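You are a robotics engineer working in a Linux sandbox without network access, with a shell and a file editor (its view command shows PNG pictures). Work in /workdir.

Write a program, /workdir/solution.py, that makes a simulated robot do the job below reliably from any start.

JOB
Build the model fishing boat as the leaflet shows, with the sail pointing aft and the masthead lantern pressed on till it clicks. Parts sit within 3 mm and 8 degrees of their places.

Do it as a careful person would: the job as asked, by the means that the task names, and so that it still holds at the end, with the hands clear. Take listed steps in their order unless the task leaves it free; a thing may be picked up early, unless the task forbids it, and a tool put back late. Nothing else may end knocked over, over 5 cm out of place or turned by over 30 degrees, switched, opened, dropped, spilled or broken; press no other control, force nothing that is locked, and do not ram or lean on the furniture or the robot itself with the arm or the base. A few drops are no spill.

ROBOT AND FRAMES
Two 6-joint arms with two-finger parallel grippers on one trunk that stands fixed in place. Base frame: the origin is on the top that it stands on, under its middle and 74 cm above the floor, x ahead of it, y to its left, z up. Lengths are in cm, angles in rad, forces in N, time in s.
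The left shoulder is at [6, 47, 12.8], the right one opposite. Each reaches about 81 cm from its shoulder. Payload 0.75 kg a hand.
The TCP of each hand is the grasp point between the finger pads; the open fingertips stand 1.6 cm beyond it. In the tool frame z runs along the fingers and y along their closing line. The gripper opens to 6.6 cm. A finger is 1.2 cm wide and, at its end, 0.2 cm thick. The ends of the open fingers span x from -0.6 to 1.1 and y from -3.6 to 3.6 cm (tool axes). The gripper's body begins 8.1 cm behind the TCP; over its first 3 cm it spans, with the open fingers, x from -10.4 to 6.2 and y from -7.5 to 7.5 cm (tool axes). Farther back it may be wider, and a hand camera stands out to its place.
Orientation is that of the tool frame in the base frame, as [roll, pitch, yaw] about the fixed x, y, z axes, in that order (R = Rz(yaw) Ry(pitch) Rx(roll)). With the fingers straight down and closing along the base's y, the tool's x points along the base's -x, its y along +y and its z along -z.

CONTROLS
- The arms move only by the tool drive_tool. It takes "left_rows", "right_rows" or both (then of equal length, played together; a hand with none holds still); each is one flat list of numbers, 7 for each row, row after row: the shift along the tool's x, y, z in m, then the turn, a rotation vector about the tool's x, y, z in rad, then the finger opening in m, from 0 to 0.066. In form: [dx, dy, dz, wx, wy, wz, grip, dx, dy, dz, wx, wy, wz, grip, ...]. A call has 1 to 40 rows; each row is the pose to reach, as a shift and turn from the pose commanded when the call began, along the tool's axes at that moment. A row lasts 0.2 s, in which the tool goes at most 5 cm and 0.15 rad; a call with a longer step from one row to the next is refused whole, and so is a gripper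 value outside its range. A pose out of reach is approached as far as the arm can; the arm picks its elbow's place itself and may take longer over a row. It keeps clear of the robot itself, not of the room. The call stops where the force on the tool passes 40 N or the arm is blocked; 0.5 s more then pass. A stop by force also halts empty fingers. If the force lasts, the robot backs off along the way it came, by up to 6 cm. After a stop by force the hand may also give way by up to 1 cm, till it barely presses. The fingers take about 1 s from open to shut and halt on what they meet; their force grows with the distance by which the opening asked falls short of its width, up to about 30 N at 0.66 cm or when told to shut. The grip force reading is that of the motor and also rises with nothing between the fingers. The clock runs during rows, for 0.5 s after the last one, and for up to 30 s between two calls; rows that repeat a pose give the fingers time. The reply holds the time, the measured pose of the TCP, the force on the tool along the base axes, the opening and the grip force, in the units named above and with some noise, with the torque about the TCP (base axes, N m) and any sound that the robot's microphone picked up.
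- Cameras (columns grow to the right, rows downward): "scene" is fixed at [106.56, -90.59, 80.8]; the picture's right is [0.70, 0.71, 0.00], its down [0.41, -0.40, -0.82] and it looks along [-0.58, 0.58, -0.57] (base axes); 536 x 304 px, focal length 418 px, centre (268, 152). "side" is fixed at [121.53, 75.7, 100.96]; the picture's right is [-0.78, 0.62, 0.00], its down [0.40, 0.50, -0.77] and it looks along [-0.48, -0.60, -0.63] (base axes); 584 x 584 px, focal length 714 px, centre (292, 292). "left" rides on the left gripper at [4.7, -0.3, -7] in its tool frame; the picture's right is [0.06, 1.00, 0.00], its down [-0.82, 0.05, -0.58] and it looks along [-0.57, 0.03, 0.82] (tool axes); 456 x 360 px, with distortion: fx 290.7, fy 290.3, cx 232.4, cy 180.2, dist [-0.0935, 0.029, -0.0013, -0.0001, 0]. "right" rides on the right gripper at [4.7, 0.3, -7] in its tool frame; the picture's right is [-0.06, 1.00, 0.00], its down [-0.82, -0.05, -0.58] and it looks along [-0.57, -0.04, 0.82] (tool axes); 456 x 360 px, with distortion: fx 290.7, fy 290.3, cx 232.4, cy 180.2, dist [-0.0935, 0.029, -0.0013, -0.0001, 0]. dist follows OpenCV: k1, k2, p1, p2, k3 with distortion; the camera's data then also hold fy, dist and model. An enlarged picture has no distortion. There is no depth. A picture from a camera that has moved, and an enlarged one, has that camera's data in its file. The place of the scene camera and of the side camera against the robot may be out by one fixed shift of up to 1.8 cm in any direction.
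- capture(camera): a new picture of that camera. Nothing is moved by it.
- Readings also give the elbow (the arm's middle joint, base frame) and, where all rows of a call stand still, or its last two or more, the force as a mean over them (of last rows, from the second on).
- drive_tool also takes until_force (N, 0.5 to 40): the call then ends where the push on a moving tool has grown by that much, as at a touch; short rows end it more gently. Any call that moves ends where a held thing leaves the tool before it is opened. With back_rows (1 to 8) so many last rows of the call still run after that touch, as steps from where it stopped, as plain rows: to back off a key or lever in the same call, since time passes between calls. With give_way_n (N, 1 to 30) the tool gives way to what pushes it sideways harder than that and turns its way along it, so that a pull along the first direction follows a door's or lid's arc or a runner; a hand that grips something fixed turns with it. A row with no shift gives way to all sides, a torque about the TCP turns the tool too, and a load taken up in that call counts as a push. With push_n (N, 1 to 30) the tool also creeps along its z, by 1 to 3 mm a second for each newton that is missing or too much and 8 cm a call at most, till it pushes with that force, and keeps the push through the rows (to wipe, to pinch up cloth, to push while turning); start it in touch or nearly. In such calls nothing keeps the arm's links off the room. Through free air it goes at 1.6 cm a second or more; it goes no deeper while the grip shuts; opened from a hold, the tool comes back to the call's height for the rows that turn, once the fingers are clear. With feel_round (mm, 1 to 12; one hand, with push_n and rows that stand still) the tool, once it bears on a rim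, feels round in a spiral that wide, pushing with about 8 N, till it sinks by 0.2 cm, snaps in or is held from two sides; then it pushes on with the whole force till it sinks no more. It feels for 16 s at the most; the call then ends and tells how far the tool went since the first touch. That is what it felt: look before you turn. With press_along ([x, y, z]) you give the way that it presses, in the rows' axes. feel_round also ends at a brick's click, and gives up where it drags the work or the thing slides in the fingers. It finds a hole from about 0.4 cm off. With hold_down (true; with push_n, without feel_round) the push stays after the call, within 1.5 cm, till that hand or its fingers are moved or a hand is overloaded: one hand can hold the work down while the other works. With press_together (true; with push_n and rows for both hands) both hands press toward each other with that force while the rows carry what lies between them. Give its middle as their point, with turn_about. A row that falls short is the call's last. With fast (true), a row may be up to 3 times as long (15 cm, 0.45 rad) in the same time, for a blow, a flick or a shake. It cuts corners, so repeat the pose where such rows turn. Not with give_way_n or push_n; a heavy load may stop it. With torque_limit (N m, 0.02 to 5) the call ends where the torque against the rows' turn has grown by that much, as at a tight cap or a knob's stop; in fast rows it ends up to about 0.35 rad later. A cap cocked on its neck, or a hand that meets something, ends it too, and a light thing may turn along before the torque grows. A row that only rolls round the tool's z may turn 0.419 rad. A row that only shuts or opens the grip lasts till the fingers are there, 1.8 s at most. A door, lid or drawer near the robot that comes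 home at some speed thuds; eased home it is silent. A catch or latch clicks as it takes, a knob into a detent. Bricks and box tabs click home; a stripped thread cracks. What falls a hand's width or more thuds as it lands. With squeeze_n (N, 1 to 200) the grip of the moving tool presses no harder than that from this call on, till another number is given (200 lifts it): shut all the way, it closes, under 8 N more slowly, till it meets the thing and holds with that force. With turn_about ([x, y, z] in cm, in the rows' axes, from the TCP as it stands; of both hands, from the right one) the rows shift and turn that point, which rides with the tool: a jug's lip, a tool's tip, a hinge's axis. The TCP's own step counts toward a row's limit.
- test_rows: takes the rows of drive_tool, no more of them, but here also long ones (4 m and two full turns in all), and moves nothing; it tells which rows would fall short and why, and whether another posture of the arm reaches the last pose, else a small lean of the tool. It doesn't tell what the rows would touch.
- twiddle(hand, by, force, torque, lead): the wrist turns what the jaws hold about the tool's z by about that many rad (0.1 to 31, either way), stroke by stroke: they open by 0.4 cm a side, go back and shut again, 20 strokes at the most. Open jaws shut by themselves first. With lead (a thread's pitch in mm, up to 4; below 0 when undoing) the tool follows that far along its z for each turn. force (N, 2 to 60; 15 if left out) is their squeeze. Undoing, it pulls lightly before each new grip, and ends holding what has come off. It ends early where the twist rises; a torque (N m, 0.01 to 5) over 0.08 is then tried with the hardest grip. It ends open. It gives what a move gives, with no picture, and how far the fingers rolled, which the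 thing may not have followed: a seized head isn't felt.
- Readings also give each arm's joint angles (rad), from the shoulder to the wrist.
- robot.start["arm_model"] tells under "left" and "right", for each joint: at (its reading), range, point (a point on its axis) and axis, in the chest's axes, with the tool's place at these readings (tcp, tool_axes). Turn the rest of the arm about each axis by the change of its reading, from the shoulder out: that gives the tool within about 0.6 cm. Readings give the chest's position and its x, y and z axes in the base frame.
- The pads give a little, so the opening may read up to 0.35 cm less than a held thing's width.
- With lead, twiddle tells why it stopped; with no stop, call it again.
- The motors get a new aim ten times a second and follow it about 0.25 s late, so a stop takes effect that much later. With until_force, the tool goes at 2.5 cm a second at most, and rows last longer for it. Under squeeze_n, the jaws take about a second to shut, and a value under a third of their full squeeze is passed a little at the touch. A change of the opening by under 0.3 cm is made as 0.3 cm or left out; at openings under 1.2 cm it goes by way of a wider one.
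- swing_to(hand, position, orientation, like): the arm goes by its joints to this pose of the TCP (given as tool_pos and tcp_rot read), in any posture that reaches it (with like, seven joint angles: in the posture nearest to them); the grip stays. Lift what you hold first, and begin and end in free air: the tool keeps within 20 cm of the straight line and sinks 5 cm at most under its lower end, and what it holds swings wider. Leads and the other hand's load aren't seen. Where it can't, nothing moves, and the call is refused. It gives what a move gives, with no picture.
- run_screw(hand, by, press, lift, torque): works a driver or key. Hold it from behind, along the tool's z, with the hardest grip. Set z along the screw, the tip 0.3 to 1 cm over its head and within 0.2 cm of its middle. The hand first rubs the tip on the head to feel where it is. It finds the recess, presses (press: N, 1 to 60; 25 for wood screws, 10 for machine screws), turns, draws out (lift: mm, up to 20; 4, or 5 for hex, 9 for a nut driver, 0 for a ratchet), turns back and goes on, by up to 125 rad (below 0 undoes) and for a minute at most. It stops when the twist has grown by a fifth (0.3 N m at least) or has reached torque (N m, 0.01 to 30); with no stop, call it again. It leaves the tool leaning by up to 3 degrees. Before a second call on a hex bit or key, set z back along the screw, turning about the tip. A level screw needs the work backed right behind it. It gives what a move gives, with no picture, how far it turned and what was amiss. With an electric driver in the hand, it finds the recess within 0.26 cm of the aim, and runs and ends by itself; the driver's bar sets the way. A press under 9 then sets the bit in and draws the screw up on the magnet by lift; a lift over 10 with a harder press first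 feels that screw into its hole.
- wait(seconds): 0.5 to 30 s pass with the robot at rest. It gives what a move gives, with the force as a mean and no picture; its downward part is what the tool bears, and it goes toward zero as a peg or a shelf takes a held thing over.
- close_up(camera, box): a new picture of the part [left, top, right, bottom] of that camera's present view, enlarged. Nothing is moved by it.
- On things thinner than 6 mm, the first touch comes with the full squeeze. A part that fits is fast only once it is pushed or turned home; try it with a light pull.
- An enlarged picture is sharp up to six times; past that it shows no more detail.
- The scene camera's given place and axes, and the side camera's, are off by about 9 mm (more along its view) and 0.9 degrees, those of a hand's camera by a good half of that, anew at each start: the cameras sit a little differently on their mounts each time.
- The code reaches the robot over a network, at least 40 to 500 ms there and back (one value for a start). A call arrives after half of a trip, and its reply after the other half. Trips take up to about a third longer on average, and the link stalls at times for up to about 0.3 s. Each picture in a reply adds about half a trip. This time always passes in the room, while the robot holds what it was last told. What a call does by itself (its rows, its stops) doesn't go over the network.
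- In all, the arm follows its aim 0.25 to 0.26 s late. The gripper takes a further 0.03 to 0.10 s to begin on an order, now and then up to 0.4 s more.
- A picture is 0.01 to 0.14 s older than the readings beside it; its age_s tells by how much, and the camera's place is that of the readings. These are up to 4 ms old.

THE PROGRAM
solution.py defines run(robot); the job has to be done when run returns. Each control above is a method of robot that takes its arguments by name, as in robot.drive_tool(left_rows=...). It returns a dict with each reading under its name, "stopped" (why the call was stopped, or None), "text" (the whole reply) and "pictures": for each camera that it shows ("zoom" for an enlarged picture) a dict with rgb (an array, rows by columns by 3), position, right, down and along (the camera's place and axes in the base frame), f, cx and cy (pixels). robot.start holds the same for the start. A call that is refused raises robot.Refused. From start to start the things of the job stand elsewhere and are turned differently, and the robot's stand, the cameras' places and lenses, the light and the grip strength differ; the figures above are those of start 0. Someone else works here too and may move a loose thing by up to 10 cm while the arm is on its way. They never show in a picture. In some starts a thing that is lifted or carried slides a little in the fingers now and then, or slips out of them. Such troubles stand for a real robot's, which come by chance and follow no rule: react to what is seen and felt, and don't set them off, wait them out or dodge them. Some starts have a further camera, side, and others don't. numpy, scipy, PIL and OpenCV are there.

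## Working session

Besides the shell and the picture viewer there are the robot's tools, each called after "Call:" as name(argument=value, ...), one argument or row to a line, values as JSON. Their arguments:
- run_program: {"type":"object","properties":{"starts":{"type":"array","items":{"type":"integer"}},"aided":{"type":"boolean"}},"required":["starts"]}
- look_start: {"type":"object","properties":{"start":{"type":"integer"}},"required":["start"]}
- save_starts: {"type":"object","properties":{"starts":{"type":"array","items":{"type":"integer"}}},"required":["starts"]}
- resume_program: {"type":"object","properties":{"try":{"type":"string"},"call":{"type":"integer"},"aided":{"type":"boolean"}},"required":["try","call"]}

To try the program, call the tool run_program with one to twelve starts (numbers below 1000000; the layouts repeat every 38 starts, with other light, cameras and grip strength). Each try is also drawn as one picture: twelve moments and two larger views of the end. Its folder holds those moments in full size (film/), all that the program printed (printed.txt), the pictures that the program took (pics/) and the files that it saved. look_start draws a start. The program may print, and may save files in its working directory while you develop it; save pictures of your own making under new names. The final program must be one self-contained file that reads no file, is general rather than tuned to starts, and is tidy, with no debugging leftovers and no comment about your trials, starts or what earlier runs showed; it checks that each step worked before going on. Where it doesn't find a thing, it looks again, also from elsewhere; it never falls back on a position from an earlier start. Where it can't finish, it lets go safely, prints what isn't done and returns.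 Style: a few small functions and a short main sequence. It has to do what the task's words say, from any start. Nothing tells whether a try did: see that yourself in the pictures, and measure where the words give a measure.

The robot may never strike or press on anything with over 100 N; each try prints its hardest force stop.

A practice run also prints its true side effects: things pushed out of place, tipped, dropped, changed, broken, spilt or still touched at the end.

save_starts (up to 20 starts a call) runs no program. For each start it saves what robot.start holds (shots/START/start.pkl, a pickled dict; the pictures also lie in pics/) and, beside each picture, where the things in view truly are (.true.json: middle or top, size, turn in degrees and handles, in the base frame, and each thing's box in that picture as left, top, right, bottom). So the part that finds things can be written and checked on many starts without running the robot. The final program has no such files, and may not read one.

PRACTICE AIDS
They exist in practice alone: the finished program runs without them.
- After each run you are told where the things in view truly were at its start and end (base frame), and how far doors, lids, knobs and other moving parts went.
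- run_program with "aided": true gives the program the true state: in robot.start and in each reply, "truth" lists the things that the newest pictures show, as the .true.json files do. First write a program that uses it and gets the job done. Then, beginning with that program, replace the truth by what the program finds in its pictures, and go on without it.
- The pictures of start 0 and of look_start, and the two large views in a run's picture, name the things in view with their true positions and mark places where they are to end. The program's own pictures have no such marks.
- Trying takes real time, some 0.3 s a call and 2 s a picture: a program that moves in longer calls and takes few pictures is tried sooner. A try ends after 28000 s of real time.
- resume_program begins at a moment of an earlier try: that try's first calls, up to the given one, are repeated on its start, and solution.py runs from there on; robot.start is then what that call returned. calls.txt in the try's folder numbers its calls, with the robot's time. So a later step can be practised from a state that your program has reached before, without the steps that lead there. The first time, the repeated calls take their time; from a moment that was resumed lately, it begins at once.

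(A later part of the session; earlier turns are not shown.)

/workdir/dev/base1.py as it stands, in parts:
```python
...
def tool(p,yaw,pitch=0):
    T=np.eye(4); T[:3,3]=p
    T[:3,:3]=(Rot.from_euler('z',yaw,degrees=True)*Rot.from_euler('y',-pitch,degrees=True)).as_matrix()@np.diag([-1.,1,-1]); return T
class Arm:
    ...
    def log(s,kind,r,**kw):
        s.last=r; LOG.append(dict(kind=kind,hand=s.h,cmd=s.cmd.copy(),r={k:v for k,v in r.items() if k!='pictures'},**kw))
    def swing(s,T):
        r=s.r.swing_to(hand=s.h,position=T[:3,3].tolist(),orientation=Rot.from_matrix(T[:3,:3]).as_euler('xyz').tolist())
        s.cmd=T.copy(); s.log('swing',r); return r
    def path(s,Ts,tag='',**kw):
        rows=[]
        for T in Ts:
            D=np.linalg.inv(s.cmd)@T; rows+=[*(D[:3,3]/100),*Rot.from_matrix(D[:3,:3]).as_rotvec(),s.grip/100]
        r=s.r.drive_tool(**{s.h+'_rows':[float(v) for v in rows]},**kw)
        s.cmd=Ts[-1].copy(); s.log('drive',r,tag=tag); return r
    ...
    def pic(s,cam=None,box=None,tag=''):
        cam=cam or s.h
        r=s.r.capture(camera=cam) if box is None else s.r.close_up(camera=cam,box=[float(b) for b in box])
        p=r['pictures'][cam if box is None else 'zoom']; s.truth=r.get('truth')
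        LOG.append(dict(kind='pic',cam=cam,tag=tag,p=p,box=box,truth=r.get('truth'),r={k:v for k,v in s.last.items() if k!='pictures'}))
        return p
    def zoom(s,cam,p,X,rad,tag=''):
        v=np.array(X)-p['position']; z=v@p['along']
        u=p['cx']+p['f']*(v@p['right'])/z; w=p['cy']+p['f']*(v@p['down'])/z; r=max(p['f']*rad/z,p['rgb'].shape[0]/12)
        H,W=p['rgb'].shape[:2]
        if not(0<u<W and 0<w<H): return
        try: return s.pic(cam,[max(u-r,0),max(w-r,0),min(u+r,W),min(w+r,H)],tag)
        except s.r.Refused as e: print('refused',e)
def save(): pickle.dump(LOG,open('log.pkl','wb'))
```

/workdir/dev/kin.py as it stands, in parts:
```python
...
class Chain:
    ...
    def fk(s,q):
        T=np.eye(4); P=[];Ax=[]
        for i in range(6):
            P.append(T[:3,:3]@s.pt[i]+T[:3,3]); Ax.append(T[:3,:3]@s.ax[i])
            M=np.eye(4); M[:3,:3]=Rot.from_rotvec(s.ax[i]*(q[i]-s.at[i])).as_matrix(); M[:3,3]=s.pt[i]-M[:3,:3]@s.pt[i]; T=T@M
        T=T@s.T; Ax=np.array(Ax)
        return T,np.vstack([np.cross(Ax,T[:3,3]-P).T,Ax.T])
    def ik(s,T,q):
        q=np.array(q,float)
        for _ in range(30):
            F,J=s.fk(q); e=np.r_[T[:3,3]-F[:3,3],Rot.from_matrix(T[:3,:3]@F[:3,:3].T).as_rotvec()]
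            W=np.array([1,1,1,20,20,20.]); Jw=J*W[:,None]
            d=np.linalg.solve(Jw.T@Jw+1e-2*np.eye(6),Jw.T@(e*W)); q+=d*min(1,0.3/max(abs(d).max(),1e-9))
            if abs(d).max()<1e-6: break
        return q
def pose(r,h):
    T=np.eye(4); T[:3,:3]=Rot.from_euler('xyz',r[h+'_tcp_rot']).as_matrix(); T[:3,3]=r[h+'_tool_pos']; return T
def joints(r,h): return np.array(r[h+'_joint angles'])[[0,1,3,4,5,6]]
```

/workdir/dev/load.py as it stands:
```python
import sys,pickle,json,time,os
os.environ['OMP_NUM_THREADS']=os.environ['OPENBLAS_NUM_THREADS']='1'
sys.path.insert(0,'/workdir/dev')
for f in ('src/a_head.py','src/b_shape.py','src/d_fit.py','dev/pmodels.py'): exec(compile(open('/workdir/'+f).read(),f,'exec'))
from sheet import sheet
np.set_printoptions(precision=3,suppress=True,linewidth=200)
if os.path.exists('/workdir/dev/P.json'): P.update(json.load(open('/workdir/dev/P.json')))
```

View /workdir/tmp/b.png

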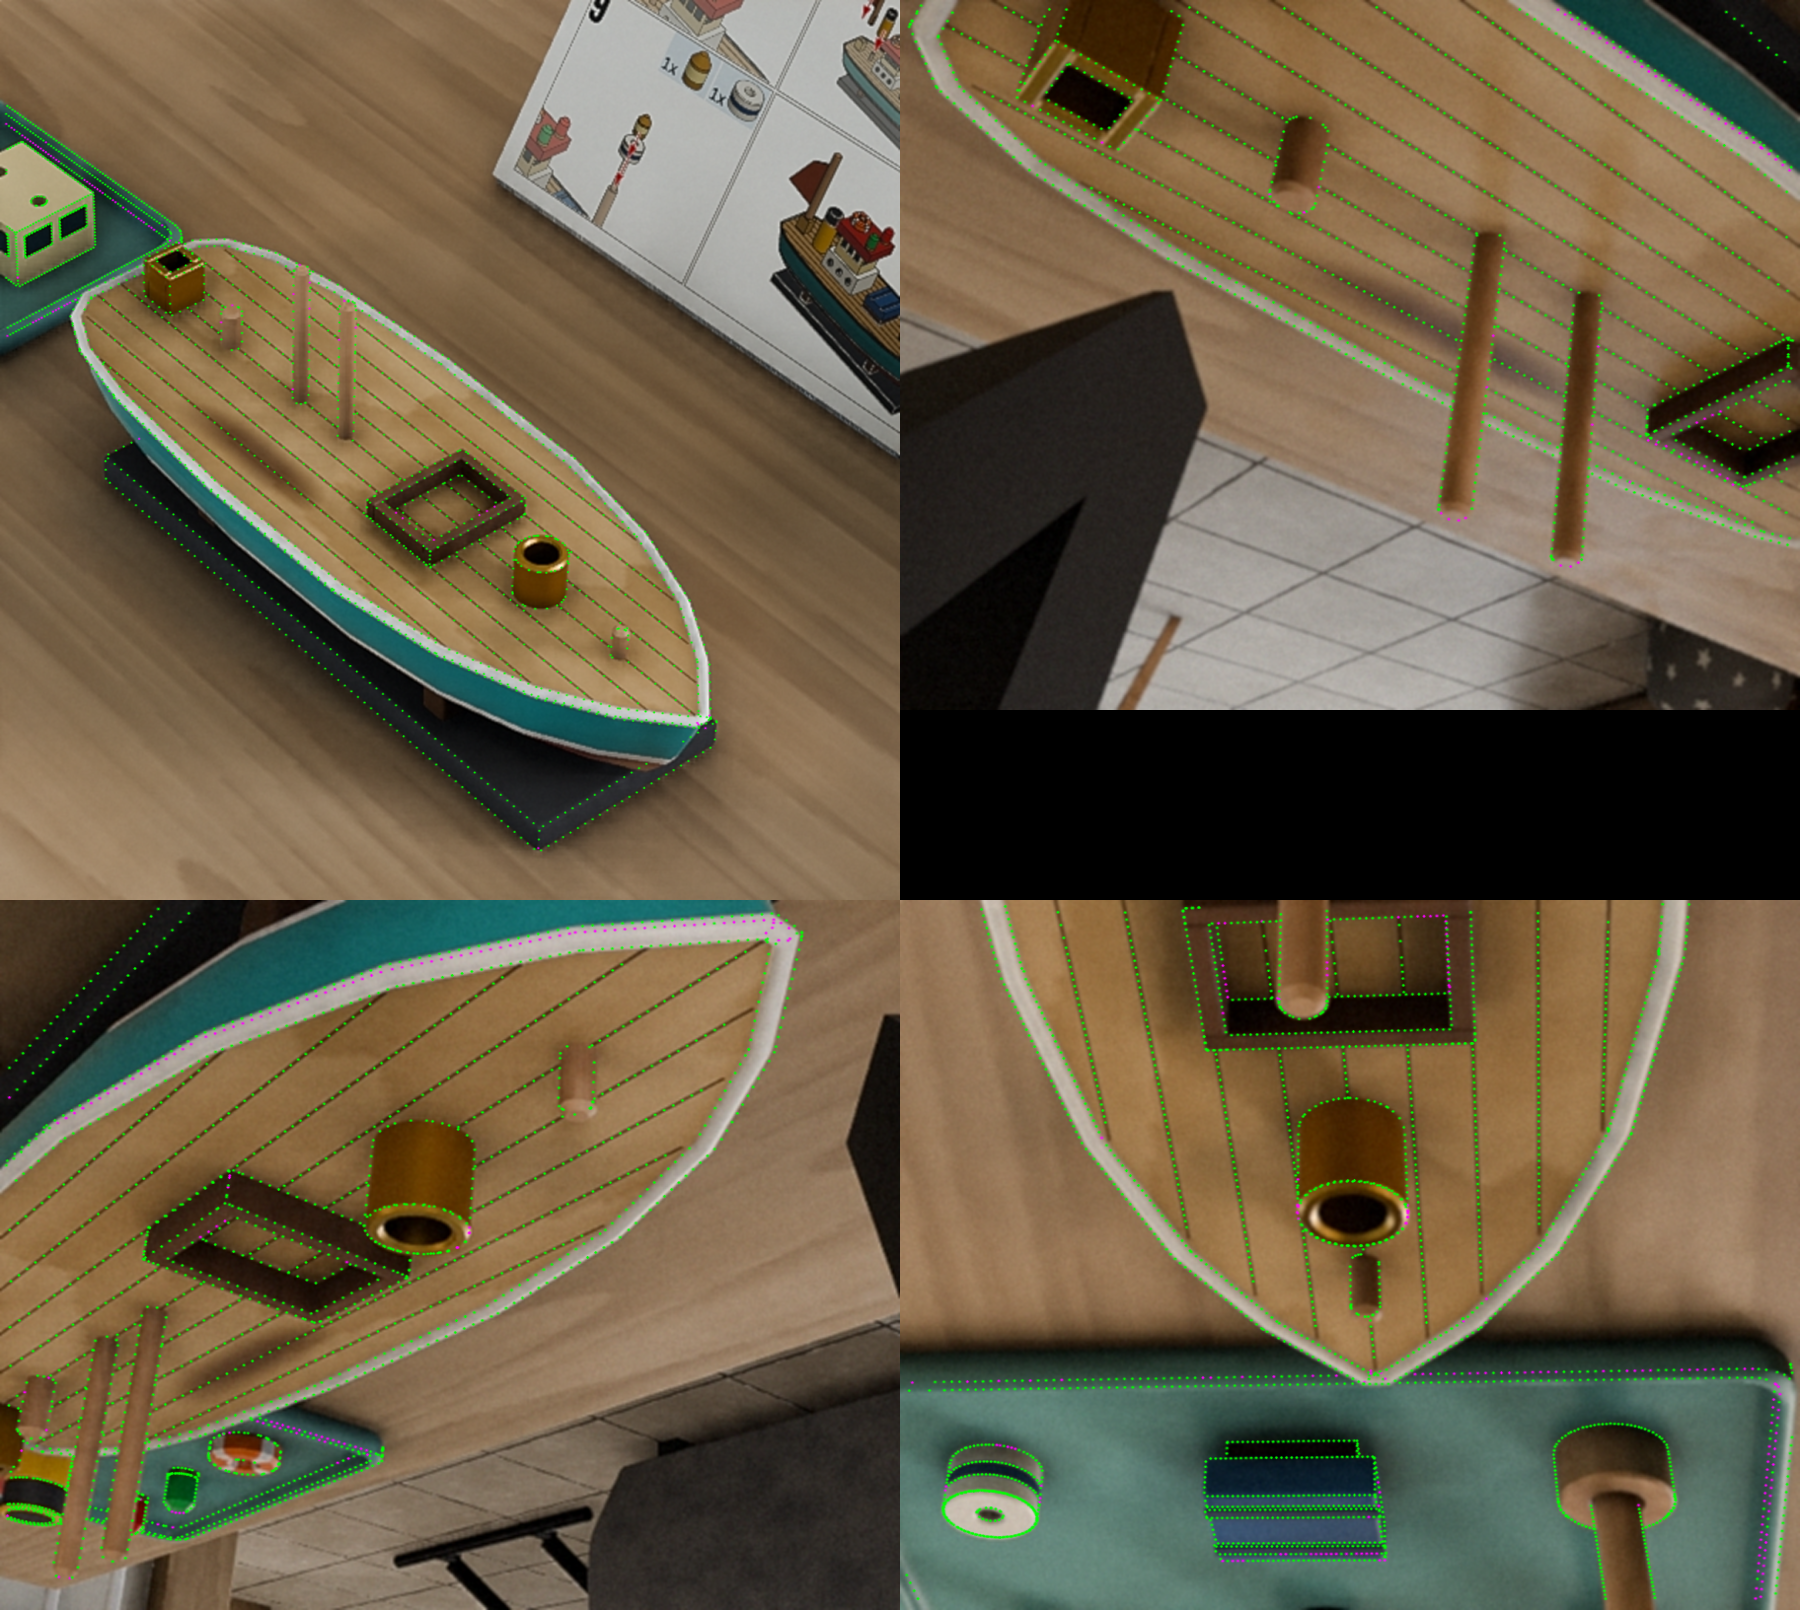

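View /workdir/start0/pics/000_side.png

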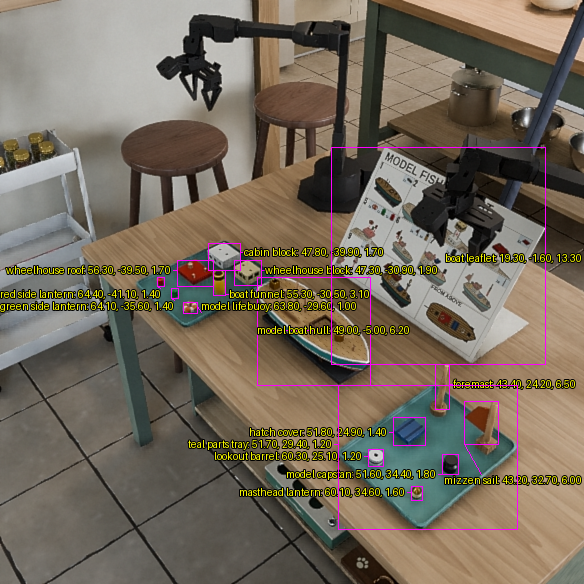

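```bash
cd /workdir && cat dev/t1.py dev/bundle.py dev/t2.py dev/sheet.py; cat shots/0/pics/*side*.true.json | head -c 3500; ls shots/0 shots/0/pics
```

```text
from load import *
L=pickle.load(open('runs/006_start0/log.pkl','rb')); PP=[]
for e in L:
    if e['kind']=='pic': e['r']=last; PP.append(e)
    else: last=e['r']
B={}
for e in PP:
    for t in e['truth'] or []:
        if t['name'] in NAMES:
            n=NAMES[t['name']]; k=n+('L' if t['centre'][1]>0 else 'R') if n=='tray' else n
            if k not in B: B[k]=Node(true_pose(t),make(n,P),slack=[.04,.04,0,0,0,.006]); B[k].name=n
B['sail'].slack=[.3,.1,.02,.03,.03,.05]; B['foremast'].slack=[.05,.05,0,.01,.01,0]; B['hull'].slack=[0]*6
for n,m in(('holder','foremast'),('sholder','sail')):
    B[n]=Node(at(*B[m].local[:3,3],yaw_of(B[m].local)),make(n,P),slack=[.3,.3,0,0,0,.01]); B[n].name=n
table=Node(at(),Shape(block(80,130,-3,0,(150,115,85),30,outlined=False)))
FI={}
def fingers(e,cam):
    h=e['cam']; r=e['r']
    if h not in FI:
        T=pose(r[h+'_tool_pos'],Rotation.from_euler('xyz',r[h+'_tcp_rot']).as_rotvec())
        f=Node(inv(camera_pose(e['p']))@T,make('fingers',P),cam,[.3,.3,.3,.01,.01,.01]); v=View(e['p'],cam); F0=f.local
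        o=Outline(v,f,[f]); search([o],[f],25); fit([Outline(v,f,[f])],[f],priors=[F0]); FI[h]=f.local
    return Node(FI[h],make('fingers',P),cam)
if __name__=='__main__':
  ims=[]; cams={}
  for i in (0,2,18,26,34,41,48,52,56,60,64):
    e=PP[i]; cam=Node(camera_pose(e['p']),slack=[1,1,1,.06,.06,.06] if i>4 else [1,1,1,.01,.01,.01]); v=View(e['p'],cam); C0=cam.local
    bodies=list(B.values())+[table]+([fingers(e,cam)] if i>4 else [])
    outs=lambda:[Outline(v,b,bodies,1500 if b.name=='hull' else 300) for b in B.values()]
    t=time.time(); o=outs(); t1=time.time()
    sc=search(o,[cam],50 if i>4 else 20,(-6,-4,-2,0,2,4,6) if i>4 else (-1,0,1)); t2=time.time()
    fit(outs(),[cam],(6,5,4,3,2)); o=outs(); fit(o,[cam])
    D=cam.local@inv(C0); cams[i]=cam.local
    print(i,round(sc,2),np.concatenate([x.support for x in o]).mean().round(2),(cam.local-C0)[:3,3],np.degrees(turn_of(D)),np.array([t1-t,t2-t1,time.time()-t2]))
    ims.append(draw(v,o+[Outline(v,bodies[-1],bodies)]))
  pickle.dump(cams,open('tmp/cams.pkl','wb'))
  sheet([ims[k] for k in(2,3,4,5,6,8)],'tmp/a.png',3,640)
from load import *
def sens(name):
    base=make(name,P); out={}
    class Spy(dict):
        pass
    import re,inspect
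    for k in P:
        pre=k.split('_')[0]
        own={'cabin':['cab'],'wheelhouse':['wh'],'roof':['rf','bev'],'funnel':['fu'],'red':['la'],'green':['la'],'buoy':['bu'],'foremast':['fm'],'holder':['ho'],'sholder':['hs'],'sail':['sa'],'hatch':['ha'],'capstan':['ca'],'barrel':['ba'],'lantern':['ml'],'tray':['tr'],'fingers':['fi']}
        if name=='hull':
            if pre!='bev' and any(pre in v for v in own.values()): continue
        elif pre not in own[name]: continue
        s=make(name,{**P,k:P[k]+1e-4}); a,b=(s.starts-base.starts)/1e-4,(s.ends-base.ends)/1e-4
        if abs(a).max()+abs(b).max()>0: out[k]=(a,b)
    return out
def bundle(getouts,nodes,bodies,fixed,rounds,sig=.15):
    names={b.name for b in bodies}; S={n:sens(n) for n in names}
    keys=[k for k in P if any(k in S[n] for n in names)]; P0=dict(P); pri=[n.local for n in nodes]; N=6*len(nodes)
    st=np.r_[np.concatenate([1/np.maximum(n.slack,1e-5)**2 for n in nodes]),[1e10 if k in fixed else 1/sig**2 for k in keys]]
    for spreads in rounds:
        for b in bodies: b.shape=make(b.name,P,getattr(b,'width',6.6))
        outs=[o for o in getouts() if len(o.points)]
        for o in outs: o.d={k:a[o.edge]*(1-o.share[:,None])+b[o.edge]*o.share[:,None] for k,(a,b) in S[o.body.name].items()}
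        for sp in spreads:
            H=np.diag(st); dr=[inv(n.local)@p for n,p in zip(nodes,pri)]
            g=st*np.r_[np.concatenate([np.r_[d[:3,3],turn_of(d)] for d in dr]),[P0[k]-P[k] for k in keys]]; ss=sw=cnt=0
            for o in outs:
                off,tr,nn=o.match(sp)
                act=[n for n in nodes if n in o.body.chain()+o.view.camera.chain()]
                rows=(nn[:,None]@o.motion(act))[:,0]; rb=(nn[:,None]@o.motion([o.body]))[:,0,:3]
                rows=np.c_[rows,np.array([(rb*d).sum(1) for d in o.d.values()]).T]
                idx=[6*nodes.index(n)+j for n in act for j in range(6)]+[N+keys.index(k) for k in o.d]
                W=rows.T*tr/sp**2; H[np.ix_(idx,idx)]+=W@rows; g[idx]+=W@off; ss+=tr@off**2; sw+=tr.sum(); cnt+=len(tr)
            x=np.linalg.solve(H,g)
            for n,s in zip(nodes,x[:N].reshape(-1,6)): n.local=n.local@pose(s[:3],s[3:])
            for k,d in zip(keys,x[N:]): P[k]+=d
            for o in outs:
                for k,d in o.d.items(): o.points=o.points+d*x[N+keys.index(k)]
        print(sp,'rms',round(np.sqrt(ss/sw),3),'support',round(sw/cnt,3),cnt,flush=True)
    sd=np.sqrt(np.diag(inv(H)))[N:]
    print(' '.join(f'{k}={P[k]:.3f}'+('?' if s>.03 else '') for k,s in zip(keys,sd)))
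    return outs
from t1 import *
from bundle import bundle
cams=pickle.load(open('tmp/cams.pkl','rb')); V=[]; nodes=list(B.values()); C={}
for k in B:
    if k in cams: B[k].local=cams[k]
for i,e in enumerate(PP):
    if i in cams: C[i]=cam=Node(cams[i],slack=[1,1,1,.02,.02,.02]); nodes.append(cam); ex=[fingers(e,cam)] if i>4 else []
    if i==4: cam=C[0]
    if e['box'] is not None or i>4: v=View(e['p'],cam); v.ex=ex; v.i=i; V.append(v)
def getouts():
    o=[]
    for v in V:
        bs=[b for b in B.values() if v.shows(v.project(apply(b.pose,b.shape.corners))).any() or b.name=='tray']
        o+=[Outline(v,b,bs+[table]+v.ex,2000 if b.name=='hull' else 500) for b in bs]
    return o
outs=bundle(getouts,nodes,list(B.values()),['d_top','pl'],[(6,5,5),(4,4,3),(3,2,2),(1.5,1.2,1)])
json.dump(P,open('dev/P.json','w')); pickle.dump({i:c.local for i,c in {**C,**B}.items()},open('tmp/cams.pkl','wb'))
D={v.i:v for v in V}
sheet([draw(D[i],outs) for i in(5,6,7,8,9,11,12,13,14,15,16,17)],'tmp/a.png',4,480)
sheet([draw(D[i],outs) for i in(1,49,63,55)],'tmp/b.png',2,900)
import sys,cv2,numpy as np
def sheet(ims,out,cols=3,w=None):
    ims=[cv2.imread(i) if isinstance(i,str) else i for i in ims]
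    if w: ims=[cv2.resize(i,(w,int(i.shape[0]*w/i.shape[1])),interpolation=cv2.INTER_AREA if w<i.shape[1] else cv2.INTER_CUBIC) for i in ims]
    W=max(i.shape[1] for i in ims); rows=[]
    for k in range(0,len(ims),cols):
        H=max(i.shape[0] for i in ims[k:k+cols]); r=np.zeros((H,W*cols,3),np.uint8)
        for j,i in enumerate(ims[k:k+cols]): r[:i.shape[0],j*W:j*W+i.shape[1]]=i
        rows.append(r)
    cv2.imwrite(out,np.vstack(rows))
if __name__=='__main__':
    sheet(sys.argv[4:],sys.argv[1],int(sys.argv[2]),int(sys.argv[3]))
{"time_s": 0.0, "things": [{"name": "model boat hull", "centre": [49.0, -5.0, 6.2], "size": [31.0, 11.0, 12.3], "yaw": 90.0, "tilt": 0, "foot_top_z": [0.0, 12.3], "box": [257, 277, 370, 385]}, {"name": "cabin block", "centre": [47.8, -39.9, 1.7], "size": [6.0, 5.0, 2.4], "yaw": 93.0, "tilt": 0, "foot_top_z": [0.5, 2.9], "box": [208, 243, 240, 270]}, {"name": "wheelhouse block", "centre": [47.3, -30.9, 1.9], "size": [4.6, 4.0, 2.8], "yaw": 93.0, "tilt": 0, "foot_top_z": [0.5, 3.3], "box": [234, 260, 261, 285]}, {"name": "wheelhouse roof", "centre": [56.3, -39.5, 1.7], "size": [6.6, 5.4, 2.3], "yaw": 93.0, "tilt": 0, "foot_top_z": [0.5, 2.8], "box": [177, 260, 213, 286]}, {"name": "boat funnel", "centre": [55.3, -30.5, 3.1], "size": [2.4, 2.4, 5.2], "yaw": 93.0, "tilt": 0, "foot_top_z": [0.5, 5.7], "box": [213, 270, 225, 295]}, {"name": "red side lantern", "centre": [64.4, -41.1, 1.4], "size": [1.4, 1.4, 1.8], "yaw": 93.0, "tilt": 0, "foot_top_z": [0.5, 2.3], "box": [157, 277, 164, 286]}, {"name": "green side lantern", "centre": [64.1, -35.6, 1.4], "size": [1.4, 1.4, 1.8], "yaw": 93.0, "tilt": 0, "foot_top_z": [0.5, 2.3], "box": [171, 288, 178, 298]}, {"name": "model lifebuoy", "centre": [63.8, -29.6, 1.0], "size": [3.0, 3.0, 1.0], "yaw": 93.0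, "tilt": 0, "foot_top_z": [0.5, 1.5], "box": [183, 302, 197, 313]}, {"name": "foremast", "centre": [43.4, 24.2, 6.5], "size": [1.2, 1.2, 12.0], "yaw": 91.0, "tilt": 0, "foot_top_z": [0.5, 12.5], "box": [435, 364, 449, 409]}, {"name": "mizzen sail", "centre": [43.2, 32.7, 6.0], "size": [5.8, 1.2, 11.2], "yaw": 91.0, "tilt": 2, "foot_top_z": [0.3, 11.7], "box": [464, 401, 498, 444]}, {"name": "hatch cover", "centre": [51.8, 24.9, 1.4], "size": [3.6, 4.6, 1.8], "yaw": 91.0, "tilt": 0, "foot_top_z": [0.5, 2.3], "box": [393, 417, 425, 445]}, {"name": "model capstan", "centre": [51.6, 34.4, 1.8], "size": [2.4, 2.4, 2.6], "yaw": 91.0, "tilt": 0, "foot_top_z": [0.5, 3.1], "box": [442, 454, 458, 474]}, {"name": "lookout barrel", "centre": [60.3, 25.1, 1.2], "size": [2.6, 2.6, 1.4], "yaw": 91.0, "tilt": 0, "foot_top_z": [0.5, 1.9], "box": [368, 449, 383, 466]}, {"name": "masthead lantern", "centre": [60.1, 34.6, 1.6], "size": [1.6, 1.6, 2.1], "yaw": 91.0, "tilt": 0, "foot_top_z": [0.5, 2.6], "box": [411, 486, 422, 500]}, {"name": "boat leaflet", "centre": [19.3, -1.6, 13.3], "size": [42.0, 19.3, 26.5], "yaw": 91.0, "tilt": 0, "foot_top_z": [0.0, 26.5], "box": [331, 147, 545, 364]}, {"name": "teal parts tray", "centre": [51.7, 29.4, 1.2], "size": [20.0, 26.0, 2.3], "yaw": 91.0, "tilt": 0, "foot_top_z": [0.0, 2.3], "box": [338, 385, 517, 529]}]}shots/0:
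pics
start.pkl

shots/0/pics:
000_left.json
000_left.png
000_left.true.json
000_right.json
000_right.png
000_right.true.json
000_scene.json
000_scene.png
000_scene.true.json
000_side.json
000_side.png
000_side.true.json
```

```bash
cd /workdir && cat dev/kin.py dev/base1.py > solution.py && cat >> solution.py <<'EOF'
def jgo(a,T,n0=1):
    q0=a.c.ik(a.cmd,joints(a.last,a.h)); q1=a.c.ik(T,a.seed(T))
    if np.abs(a.c.fk(q1)[0]-T).max()>.01 or (q1<a.c.range[:,0]+.05).any() or (q1>a.c.range[:,1]-.05).any(): return False
    n=int(max(n0,np.ceil(np.abs(q1-q0).sum()/.14),np.ceil(np.abs(q1-q0)[:3].sum()/.06)))
    Ts=[a.c.fk(q0+(q1-q0)*k/n)[0] for k in range(1,n+1)]
    for k in range(0,n,40): a.path(Ts[k:k+40])
    return True
def run(robot):
    T={t['name']:np.array(t['centre']) for t in robot.start['truth']}
    rng=np.random.default_rng(1)
    R=Arm(robot,'right'); L=Arm(robot,'left')
    try:
        R.swing(tool([36,-50,25],0,10)); L.swing(tool([36,50,25],0,10))
        H=T['model boat hull']; tr=T['wheelhouse roof']+[0,4,0]; tl=T['hatch cover']+[0,4.5,0]
        PP={}
        for cam in('side','scene'):
            PP[cam]=p=R.pic(cam,tag='all')
            for c in(H,tr,tl): R.zoom(cam,p,c,16,'z')
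        for a,t,sy in((R,tr,-47),(L,tl,47)):
            qh=joints(a.last,a.h); a.seed=lambda T,qh=qh:qh
            for c,n in((t,9),(H,15)):
                k=0
                for _ in range(300):
                    az=np.degrees(np.arctan2(c[1]-sy,c[0]-6)); yaw=az+rng.uniform(-70,70); pitch=rng.uniform(0,35); z=rng.uniform(19,25)
                    d=(z+6-c[2])*np.tan(np.radians(min(pitch+35,55)-8))-5
                    P=np.array([c[0]-d*np.cos(np.radians(yaw)),c[1]-d*np.sin(np.radians(yaw)),z])+rng.uniform(-3,3,3)*(1,1,0)
                    G=tool(P,yaw,pitch); w=P-20*G[:3,2]
                    if np.linalg.norm(w-[6,sy,12.8])>58.5 or (P[0]<38 and abs(P[1])<45): continue
                    if not jgo(a,G): continue
                    if a.last['stopped']: print(a.last['text']); return
                    a.pic(tag='cal'); k+=1
                    if k%5==0:
                        for cam in PP: a.zoom(cam,PP[cam],P-3*G[:3,2],13,'grip')
                    if k>=n: break
            jgo(a,tool([36,50*np.sign(sy),25],0,10))
    finally: save()
EOF
python - <<'EOF'
import sys,pickle; sys.path.insert(0,'/workdir/dev')
from kin import *
np.set_printoptions(precision=4,suppress=True,linewidth=200)
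s=pickle.load(open('/workdir/shots/0/start.pkl','rb'))
print(s['arm_model'])
L=pickle.load(open('/workdir/runs/006_start0/log.pkl','rb'))
for e in L[::7]:
    if e['kind']=='drive':
        h=e['hand']; c=Chain(s['arm_model'][h]); F=c.fk(joints(e['r'],h))[0]; P=pose(e['r'],h)
        print(h,(F-P)[:3,3],Rot.from_matrix(F[:3,:3]@P[:3,:3].T).as_rotvec())
EOF
```

```text
{'left': {'at': [0.89815, 0.26791, 0.00017, 1.07338, 0.00314, 1.81654, 0.89291], 'range': [[-3.05433, 3.05433], [-1.81514, 1.22173], [0.0, 0.0], [0.03491, 3.10669], [-3.05433, 3.05433], [-1.8326, 2.19911], [-3.05433, 3.05433]], 'point': [[6.0, 47.0, -4.8], [6.0, 47.0, 0.0], [6.0, 47.0, 0.0], [14.53, 36.3, 27.36], [26.66, 21.06, 31.91], [32.73, 13.45, 34.18], [32.6, 13.56, 23.71]], 'axis': [[0.0, 0.0, -1.0], [0.7821, 0.6231, 0.0], [0.0, 0.0, 0.0], [0.7821, 0.6231, 0.0], [-0.6068, 0.7616, -0.2275], [0.7826, 0.6225, -0.0031], [0.0125, -0.0108, 0.9999]], 'slides': [False, False, False, False, False, False, False], 'tcp': [32.49, 13.66, 14.21], 'tool_axes': [[-0.9999, 0.005, 0.0118], [0.0051, 0.9999, 0.0108], [-0.0117, 0.0108, -0.9999]]}, 'right': {'at': [-0.83758, 0.03211, 0.0, 1.52315, -0.00052, 1.61478, -0.83392], 'range': [[-3.05433, 3.05433], [-1.81514, 1.22173], [0.0, 0.0], [0.03491, 3.10669], [-3.05433, 3.05433], [-1.8326, 2.19911], [-3.05433, 3.05433]], 'point': [[6.0, -47.0, -4.8], [6.0, -47.0, 0.0], [6.0, -47.0, 0.0], [10.63, -52.14, 29.8], [24.01, -67.0, 30.11], [30.7, -74.43, 30.26], [30.5, -74.21, 19.79]], 'axis': [[0.0, 0.0, 1.0], [0.7431, 0.6692, 0.0], [0.0, 0.0, 0.0], [0.7431, 0.6692, 0.0], [0.6691, -0.743, 0.0156], [0.7431, 0.6692, -0.0006], [-0.0194, 0.0207, -0.9996]], 'slides': [False, False, False, False, False, False, False], 'tcp': [30.32, -74.01, 10.3], 'tool_axes': [[-0.9998, 0.0043, 0.0187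], [0.0047, 0.9998, 0.0206], [-0.0186, 0.0207, -0.9996]]}}
right [-0.0084 -0.0341 -0.0047] [-0.0006 -0.0001 -0.0009]
left [-0.0179 -0.0319  0.0235] [ 0.0002 -0.0007 -0.0022]
right [-0.015   0.0177  0.0228] [-0.0004  0.0005  0.001 ]
left [-0.0325  0.038   0.0017] [-0.0007 -0.0008 -0.001 ]
left [ 0.006  -0.0104  0.0104] [-0.001   0.0007  0.0011]
```

Call:
run_program(
  starts=[0,1,2,3],
  aided=true,
)

```text
start 0: the program ran to its end; ended at 251 s after 123 calls; force stops 0; side effects: none; picture: runs/007_start0/film.png
truly, at the start (base frame, cm): model boat hull middle [49.0, -5.0, 6.2], turned 90.0 degrees; cabin block middle [47.8, -39.9, 1.7], turned 93.0 degrees; wheelhouse block middle [47.3, -30.9, 1.9], turned 93.0 degrees; wheelhouse roof middle [56.3, -39.5, 1.7], turned 93.0 degrees; boat funnel middle [55.3, -30.5, 3.1], turned 93.0 degrees; red side lantern middle [64.4, -41.1, 1.4], turned 93.0 degrees; green side lantern middle [64.1, -35.6, 1.4], turned 93.0 degrees; model lifebuoy middle [63.8, -29.6, 1.0], turned 93.0 degrees; foremast middle [43.4, 24.2, 6.5], turned 91.0 degrees; mizzen sail middle [43.2, 32.7, 6.0], turned 91.0 degrees; hatch cover middle [51.8, 24.9, 1.4], turned 91.0 degrees; model capstan middle [51.6, 34.4, 1.8], turned 91.0 degrees; lookout barrel middle [60.3, 25.1, 1.2], turned 91.0 degrees; masthead lantern middle [60.1, 34.6, 1.6], turned 91.0 degrees; boat leaflet middle [19.3, -1.6, 13.3], turned 91.0 degrees; teal parts tray middle [51.7, 29.4, 1.2], turned 91.0 degrees
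truly, at the end (base frame, cm): model boat hull middle [49.0, -5.0, 6.2], turned 90.0 degrees; cabin block middle [47.8, -39.9, 1.7], turned 93.0 degrees; wheelhouse block middle [47.3, -30.9, 1.9], turned 93.0 degrees; wheelhouse roof middle [56.3, -39.5, 1.7], turned 93.0 degrees; boat funnel middle [55.3, -30.5, 3.1], turned 93.0 degrees; red side lantern middle [64.4, -41.1, 1.4], turned 93.0 degrees; green side lantern middle [64.1, -35.6, 1.4], turned 93.0 degrees; model lifebuoy middle [63.8, -29.6, 1.0], turned 93.0 degrees; foremast middle [43.4, 24.2, 6.5], turned 91.0 degrees; mizzen sail middle [43.2, 32.7, 6.0], turned 91.0 degrees; hatch cover middle [51.8, 24.9, 1.4], turned 91.0 degrees; model capstan middle [51.6, 34.4, 1.8], turned 91.0 degrees; lookout barrel middle [60.3, 25.1, 1.2], turned 91.0 degrees; masthead lantern middle [60.1, 34.6, 1.6], turned 91.0 degrees; teal parts tray middle [51.7, 29.4, 1.2], turned 91.0 degrees; teal parts tray middle [55.6, -35.5, 0.6], turned 93.0 degrees

start 1: the program ran to its end; ended at 238 s after 126 calls; force stops 0; side effects: none; picture: runs/007_start1/film.png
truly, at the start (base frame, cm): model boat hull middle [49.3, -1.9, 6.2], turned -170.0 degrees; cabin block middle [44.9, -26.0, 1.7], turned 86.0 degrees; wheelhouse block middle [45.5, -17.0, 1.9], turned 86.0 degrees; wheelhouse roof middle [53.3, -26.5, 1.7], turned 86.0 degrees; boat funnel middle [53.4, -17.5, 3.1], turned 86.0 degrees; red side lantern middle [61.2, -29.1, 1.4], turned 86.0 degrees; green side lantern middle [61.6, -23.6, 1.4], turned 86.0 degrees; model lifebuoy middle [62.0, -17.6, 1.0], turned 86.0 degrees; foremast middle [47.1, 34.0, 6.5], turned 89.0 degrees; mizzen sail middle [47.2, 42.5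, 6.0], turned 89.0 degrees; hatch cover middle [55.6, 34.4, 1.4], turned 89.0 degrees; model capstan middle [55.7, 43.9, 1.8], turned 89.0 degrees; lookout barrel middle [64.1, 34.2, 1.2], turned 89.0 degrees; masthead lantern middle [64.2, 43.7, 1.6], turned 89.0 degrees; boat leaflet middle [19.8, 0.0, 13.3], turned 90.0 degrees; teal parts tray middle [55.6, 38.9, 1.2], turned 89.0 degrees
truly, at the end (base frame, cm): model boat hull middle [49.3, -1.9, 6.2], turned -170.0 degrees; cabin block middle [44.9, -26.0, 1.7], turned 86.0 degrees; wheelhouse block middle [45.5, -17.0, 1.9], turned 86.0 degrees; wheelhouse roof middle [53.3, -26.5, 1.7], turned 86.0 degrees; boat funnel middle [53.4, -17.5, 3.1], turned 86.0 degrees; red side lantern middle [61.2, -29.1, 1.4], turned 86.0 degrees; green side lantern middle [61.6, -23.6, 1.4], turned 86.0 degrees; model lifebuoy middle [62.0, -17.6, 1.0], turned 86.0 degrees; foremast middle [47.1, 34.0, 6.5], turned 89.0 degrees; mizzen sail middle [47.2, 42.5, 6.0], turned 89.0 degrees; hatch cover middle [55.6, 34.4, 1.4], turned 89.0 degrees; model capstan middle [55.7, 43.9, 1.8], turned 89.0 degrees; lookout barrel middle [64.1, 34.2, 1.2], turned 89.0 degrees; masthead lantern middle [64.2, 43.7, 1.6], turned 89.0 degrees; teal parts tray middle [55.6, 38.9, 1.2], turned 89.0 degrees; teal parts tray middle [53.1, -22.5, 0.6], turned 86.0 degrees

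start 2: the program ran to its end; ended at 262 s after 123 calls; force stops 0; side effects: none; picture: runs/007_start2/film.png
truly, at the start (base frame, cm): model boat hull middle [49.4, -7.8, 6.2], turned -7.0 degrees; cabin block middle [44.5, -36.7, 1.7], turned 86.0 degrees; wheelhouse block middle [45.2, -27.7, 1.9], turned 86.0 degrees; wheelhouse roof middle [53.0, -37.3, 1.7], turned 86.0 degrees; boat funnel middle [53.2, -28.3, 3.1], turned 86.0 degrees; red side lantern middle [60.8, -39.9, 1.4], turned 86.0 degrees; green side lantern middle [61.2, -34.4, 1.4], turned 86.0 degrees; model lifebuoy middle [61.7, -28.4, 1.0], turned 86.0 degrees; foremast middle [43.6, 21.8, 6.5], turned 90.0 degrees; mizzen sail middle [43.6, 30.3, 6.0], turned 90.0 degrees; hatch cover middle [52.1, 22.2, 1.4], turned 90.0 degrees; model capstan middle [52.1, 31.7, 1.8], turned 90.0 degrees; lookout barrel middle [60.6, 22.2, 1.2], turned 90.0 degrees; masthead lantern middle [60.6, 31.7, 1.6], turned 90.0 degrees; boat leaflet middle [18.9, -0.4, 13.3], turned 98.0 degrees; teal parts tray middle [52.1, 26.7, 1.2], turned 90.0 degrees
truly, at the end (base frame, cm): model boat hull middle [49.4, -7.8, 6.2], turned -7.0 degrees; cabin block middle [44.5, -36.7, 1.7], turned 86.0 degrees; wheelhouse block middle [45.2, -27.7, 1.9], turned 86.0 degrees; wheelhouse roof middle [53.0, -37.3, 1.7], turned 86.0 degrees; boat funnel middle [53.2, -28.3, 3.1], turned 86.0 degrees; red side lantern middle [60.8, -39.9, 1.4], turned 86.0 degrees; green side lantern middle [61.2, -34.4, 1.4], turned 86.0 degrees; model lifebuoy middle [61.7, -28.4, 1.0], turned 86.0 degrees; foremast middle [43.6, 21.8, 6.5], turned 90.0 degrees; mizzen sail middle [43.6, 30.3, 6.0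], turned 90.0 degrees; hatch cover middle [52.1, 22.2, 1.4], turned 90.0 degrees; model capstan middle [52.1, 31.7, 1.8], turned 90.0 degrees; lookout barrel middle [60.6, 22.2, 1.2], turned 90.0 degrees; masthead lantern middle [60.6, 31.7, 1.6], turned 90.0 degrees; teal parts tray middle [52.8, -33.3, 0.6], turned 86.0 degrees; teal parts tray middle [52.1, 26.7, 1.2], turned 90.0 degrees

start 3: the program ran to its end; ended at 238 s after 125 calls; force stops 0; side effects: none; picture: runs/007_start3/film.png
truly, at the start (base frame, cm): model boat hull middle [49.0, -5.0, 6.2], turned 90.0 degrees; cabin block middle [44.2, -37.8, 1.7], turned 77.0 degrees; wheelhouse block middle [46.2, -29.0, 1.9], turned 77.0 degrees; wheelhouse roof middle [52.5, -39.7, 1.7], turned 77.0 degrees; boat funnel middle [54.0, -30.8, 3.1], turned 77.0 degrees; red side lantern middle [59.9, -43.4, 1.4], turned 77.0 degrees; green side lantern middle [61.1, -38.0, 1.4], turned 77.0 degrees; model lifebuoy middle [62.4, -32.2, 1.0], turned 77.0 degrees; foremast middle [44.9, 23.5, 6.5], turned 86.0 degrees; mizzen sail middle [45.5, 32.0, 6.0], turned 86.0 degrees; hatch cover middle [53.4, 23.3, 1.4], turned 86.0 degrees; model capstan middle [54.1, 32.8, 1.8], turned 86.0 degrees; lookout barrel middle [61.9, 22.7, 1.2], turned 86.0 degrees; masthead lantern middle [62.6, 32.2, 1.6], turned 86.0 degrees; boat leaflet middle [20.8, -14.3, 13.3], turned 86.0 degrees; teal parts tray middle [53.7, 27.8, 1.2], turned 86.0 degrees
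truly, at the end (base frame, cm): model boat hull middle [49.0, -5.0, 6.2], turned 90.0 degrees; cabin block middle [44.2, -37.8, 1.7], turned 77.0 degrees; wheelhouse block middle [46.2, -29.0, 1.9], turned 77.0 degrees; wheelhouse roof middle [52.5, -39.7, 1.7], turned 77.0 degrees; boat funnel middle [54.0, -30.8, 3.1], turned 77.0 degrees; red side lantern middle [59.9, -43.4, 1.4], turned 77.0 degrees; green side lantern middle [61.1, -38.0, 1.4], turned 77.0 degrees; model lifebuoy middle [62.4, -32.2, 1.0], turned 77.0 degrees; foremast middle [44.9, 23.5, 6.5], turned 86.0 degrees; mizzen sail middle [45.5, 32.0, 6.0], turned 86.0 degrees; hatch cover middle [53.4, 23.3, 1.4], turned 86.0 degrees; model capstan middle [54.1, 32.8, 1.8], turned 86.0 degrees; lookout barrel middle [61.9, 22.7, 1.2], turned 86.0 degrees; masthead lantern middle [62.6, 32.2, 1.6], turned 86.0 degrees; teal parts tray middle [52.9, -35.7, 0.6], turned 77.0 degrees; teal parts tray middle [53.7, 27.8, 1.2], turned 86.0 degrees
```

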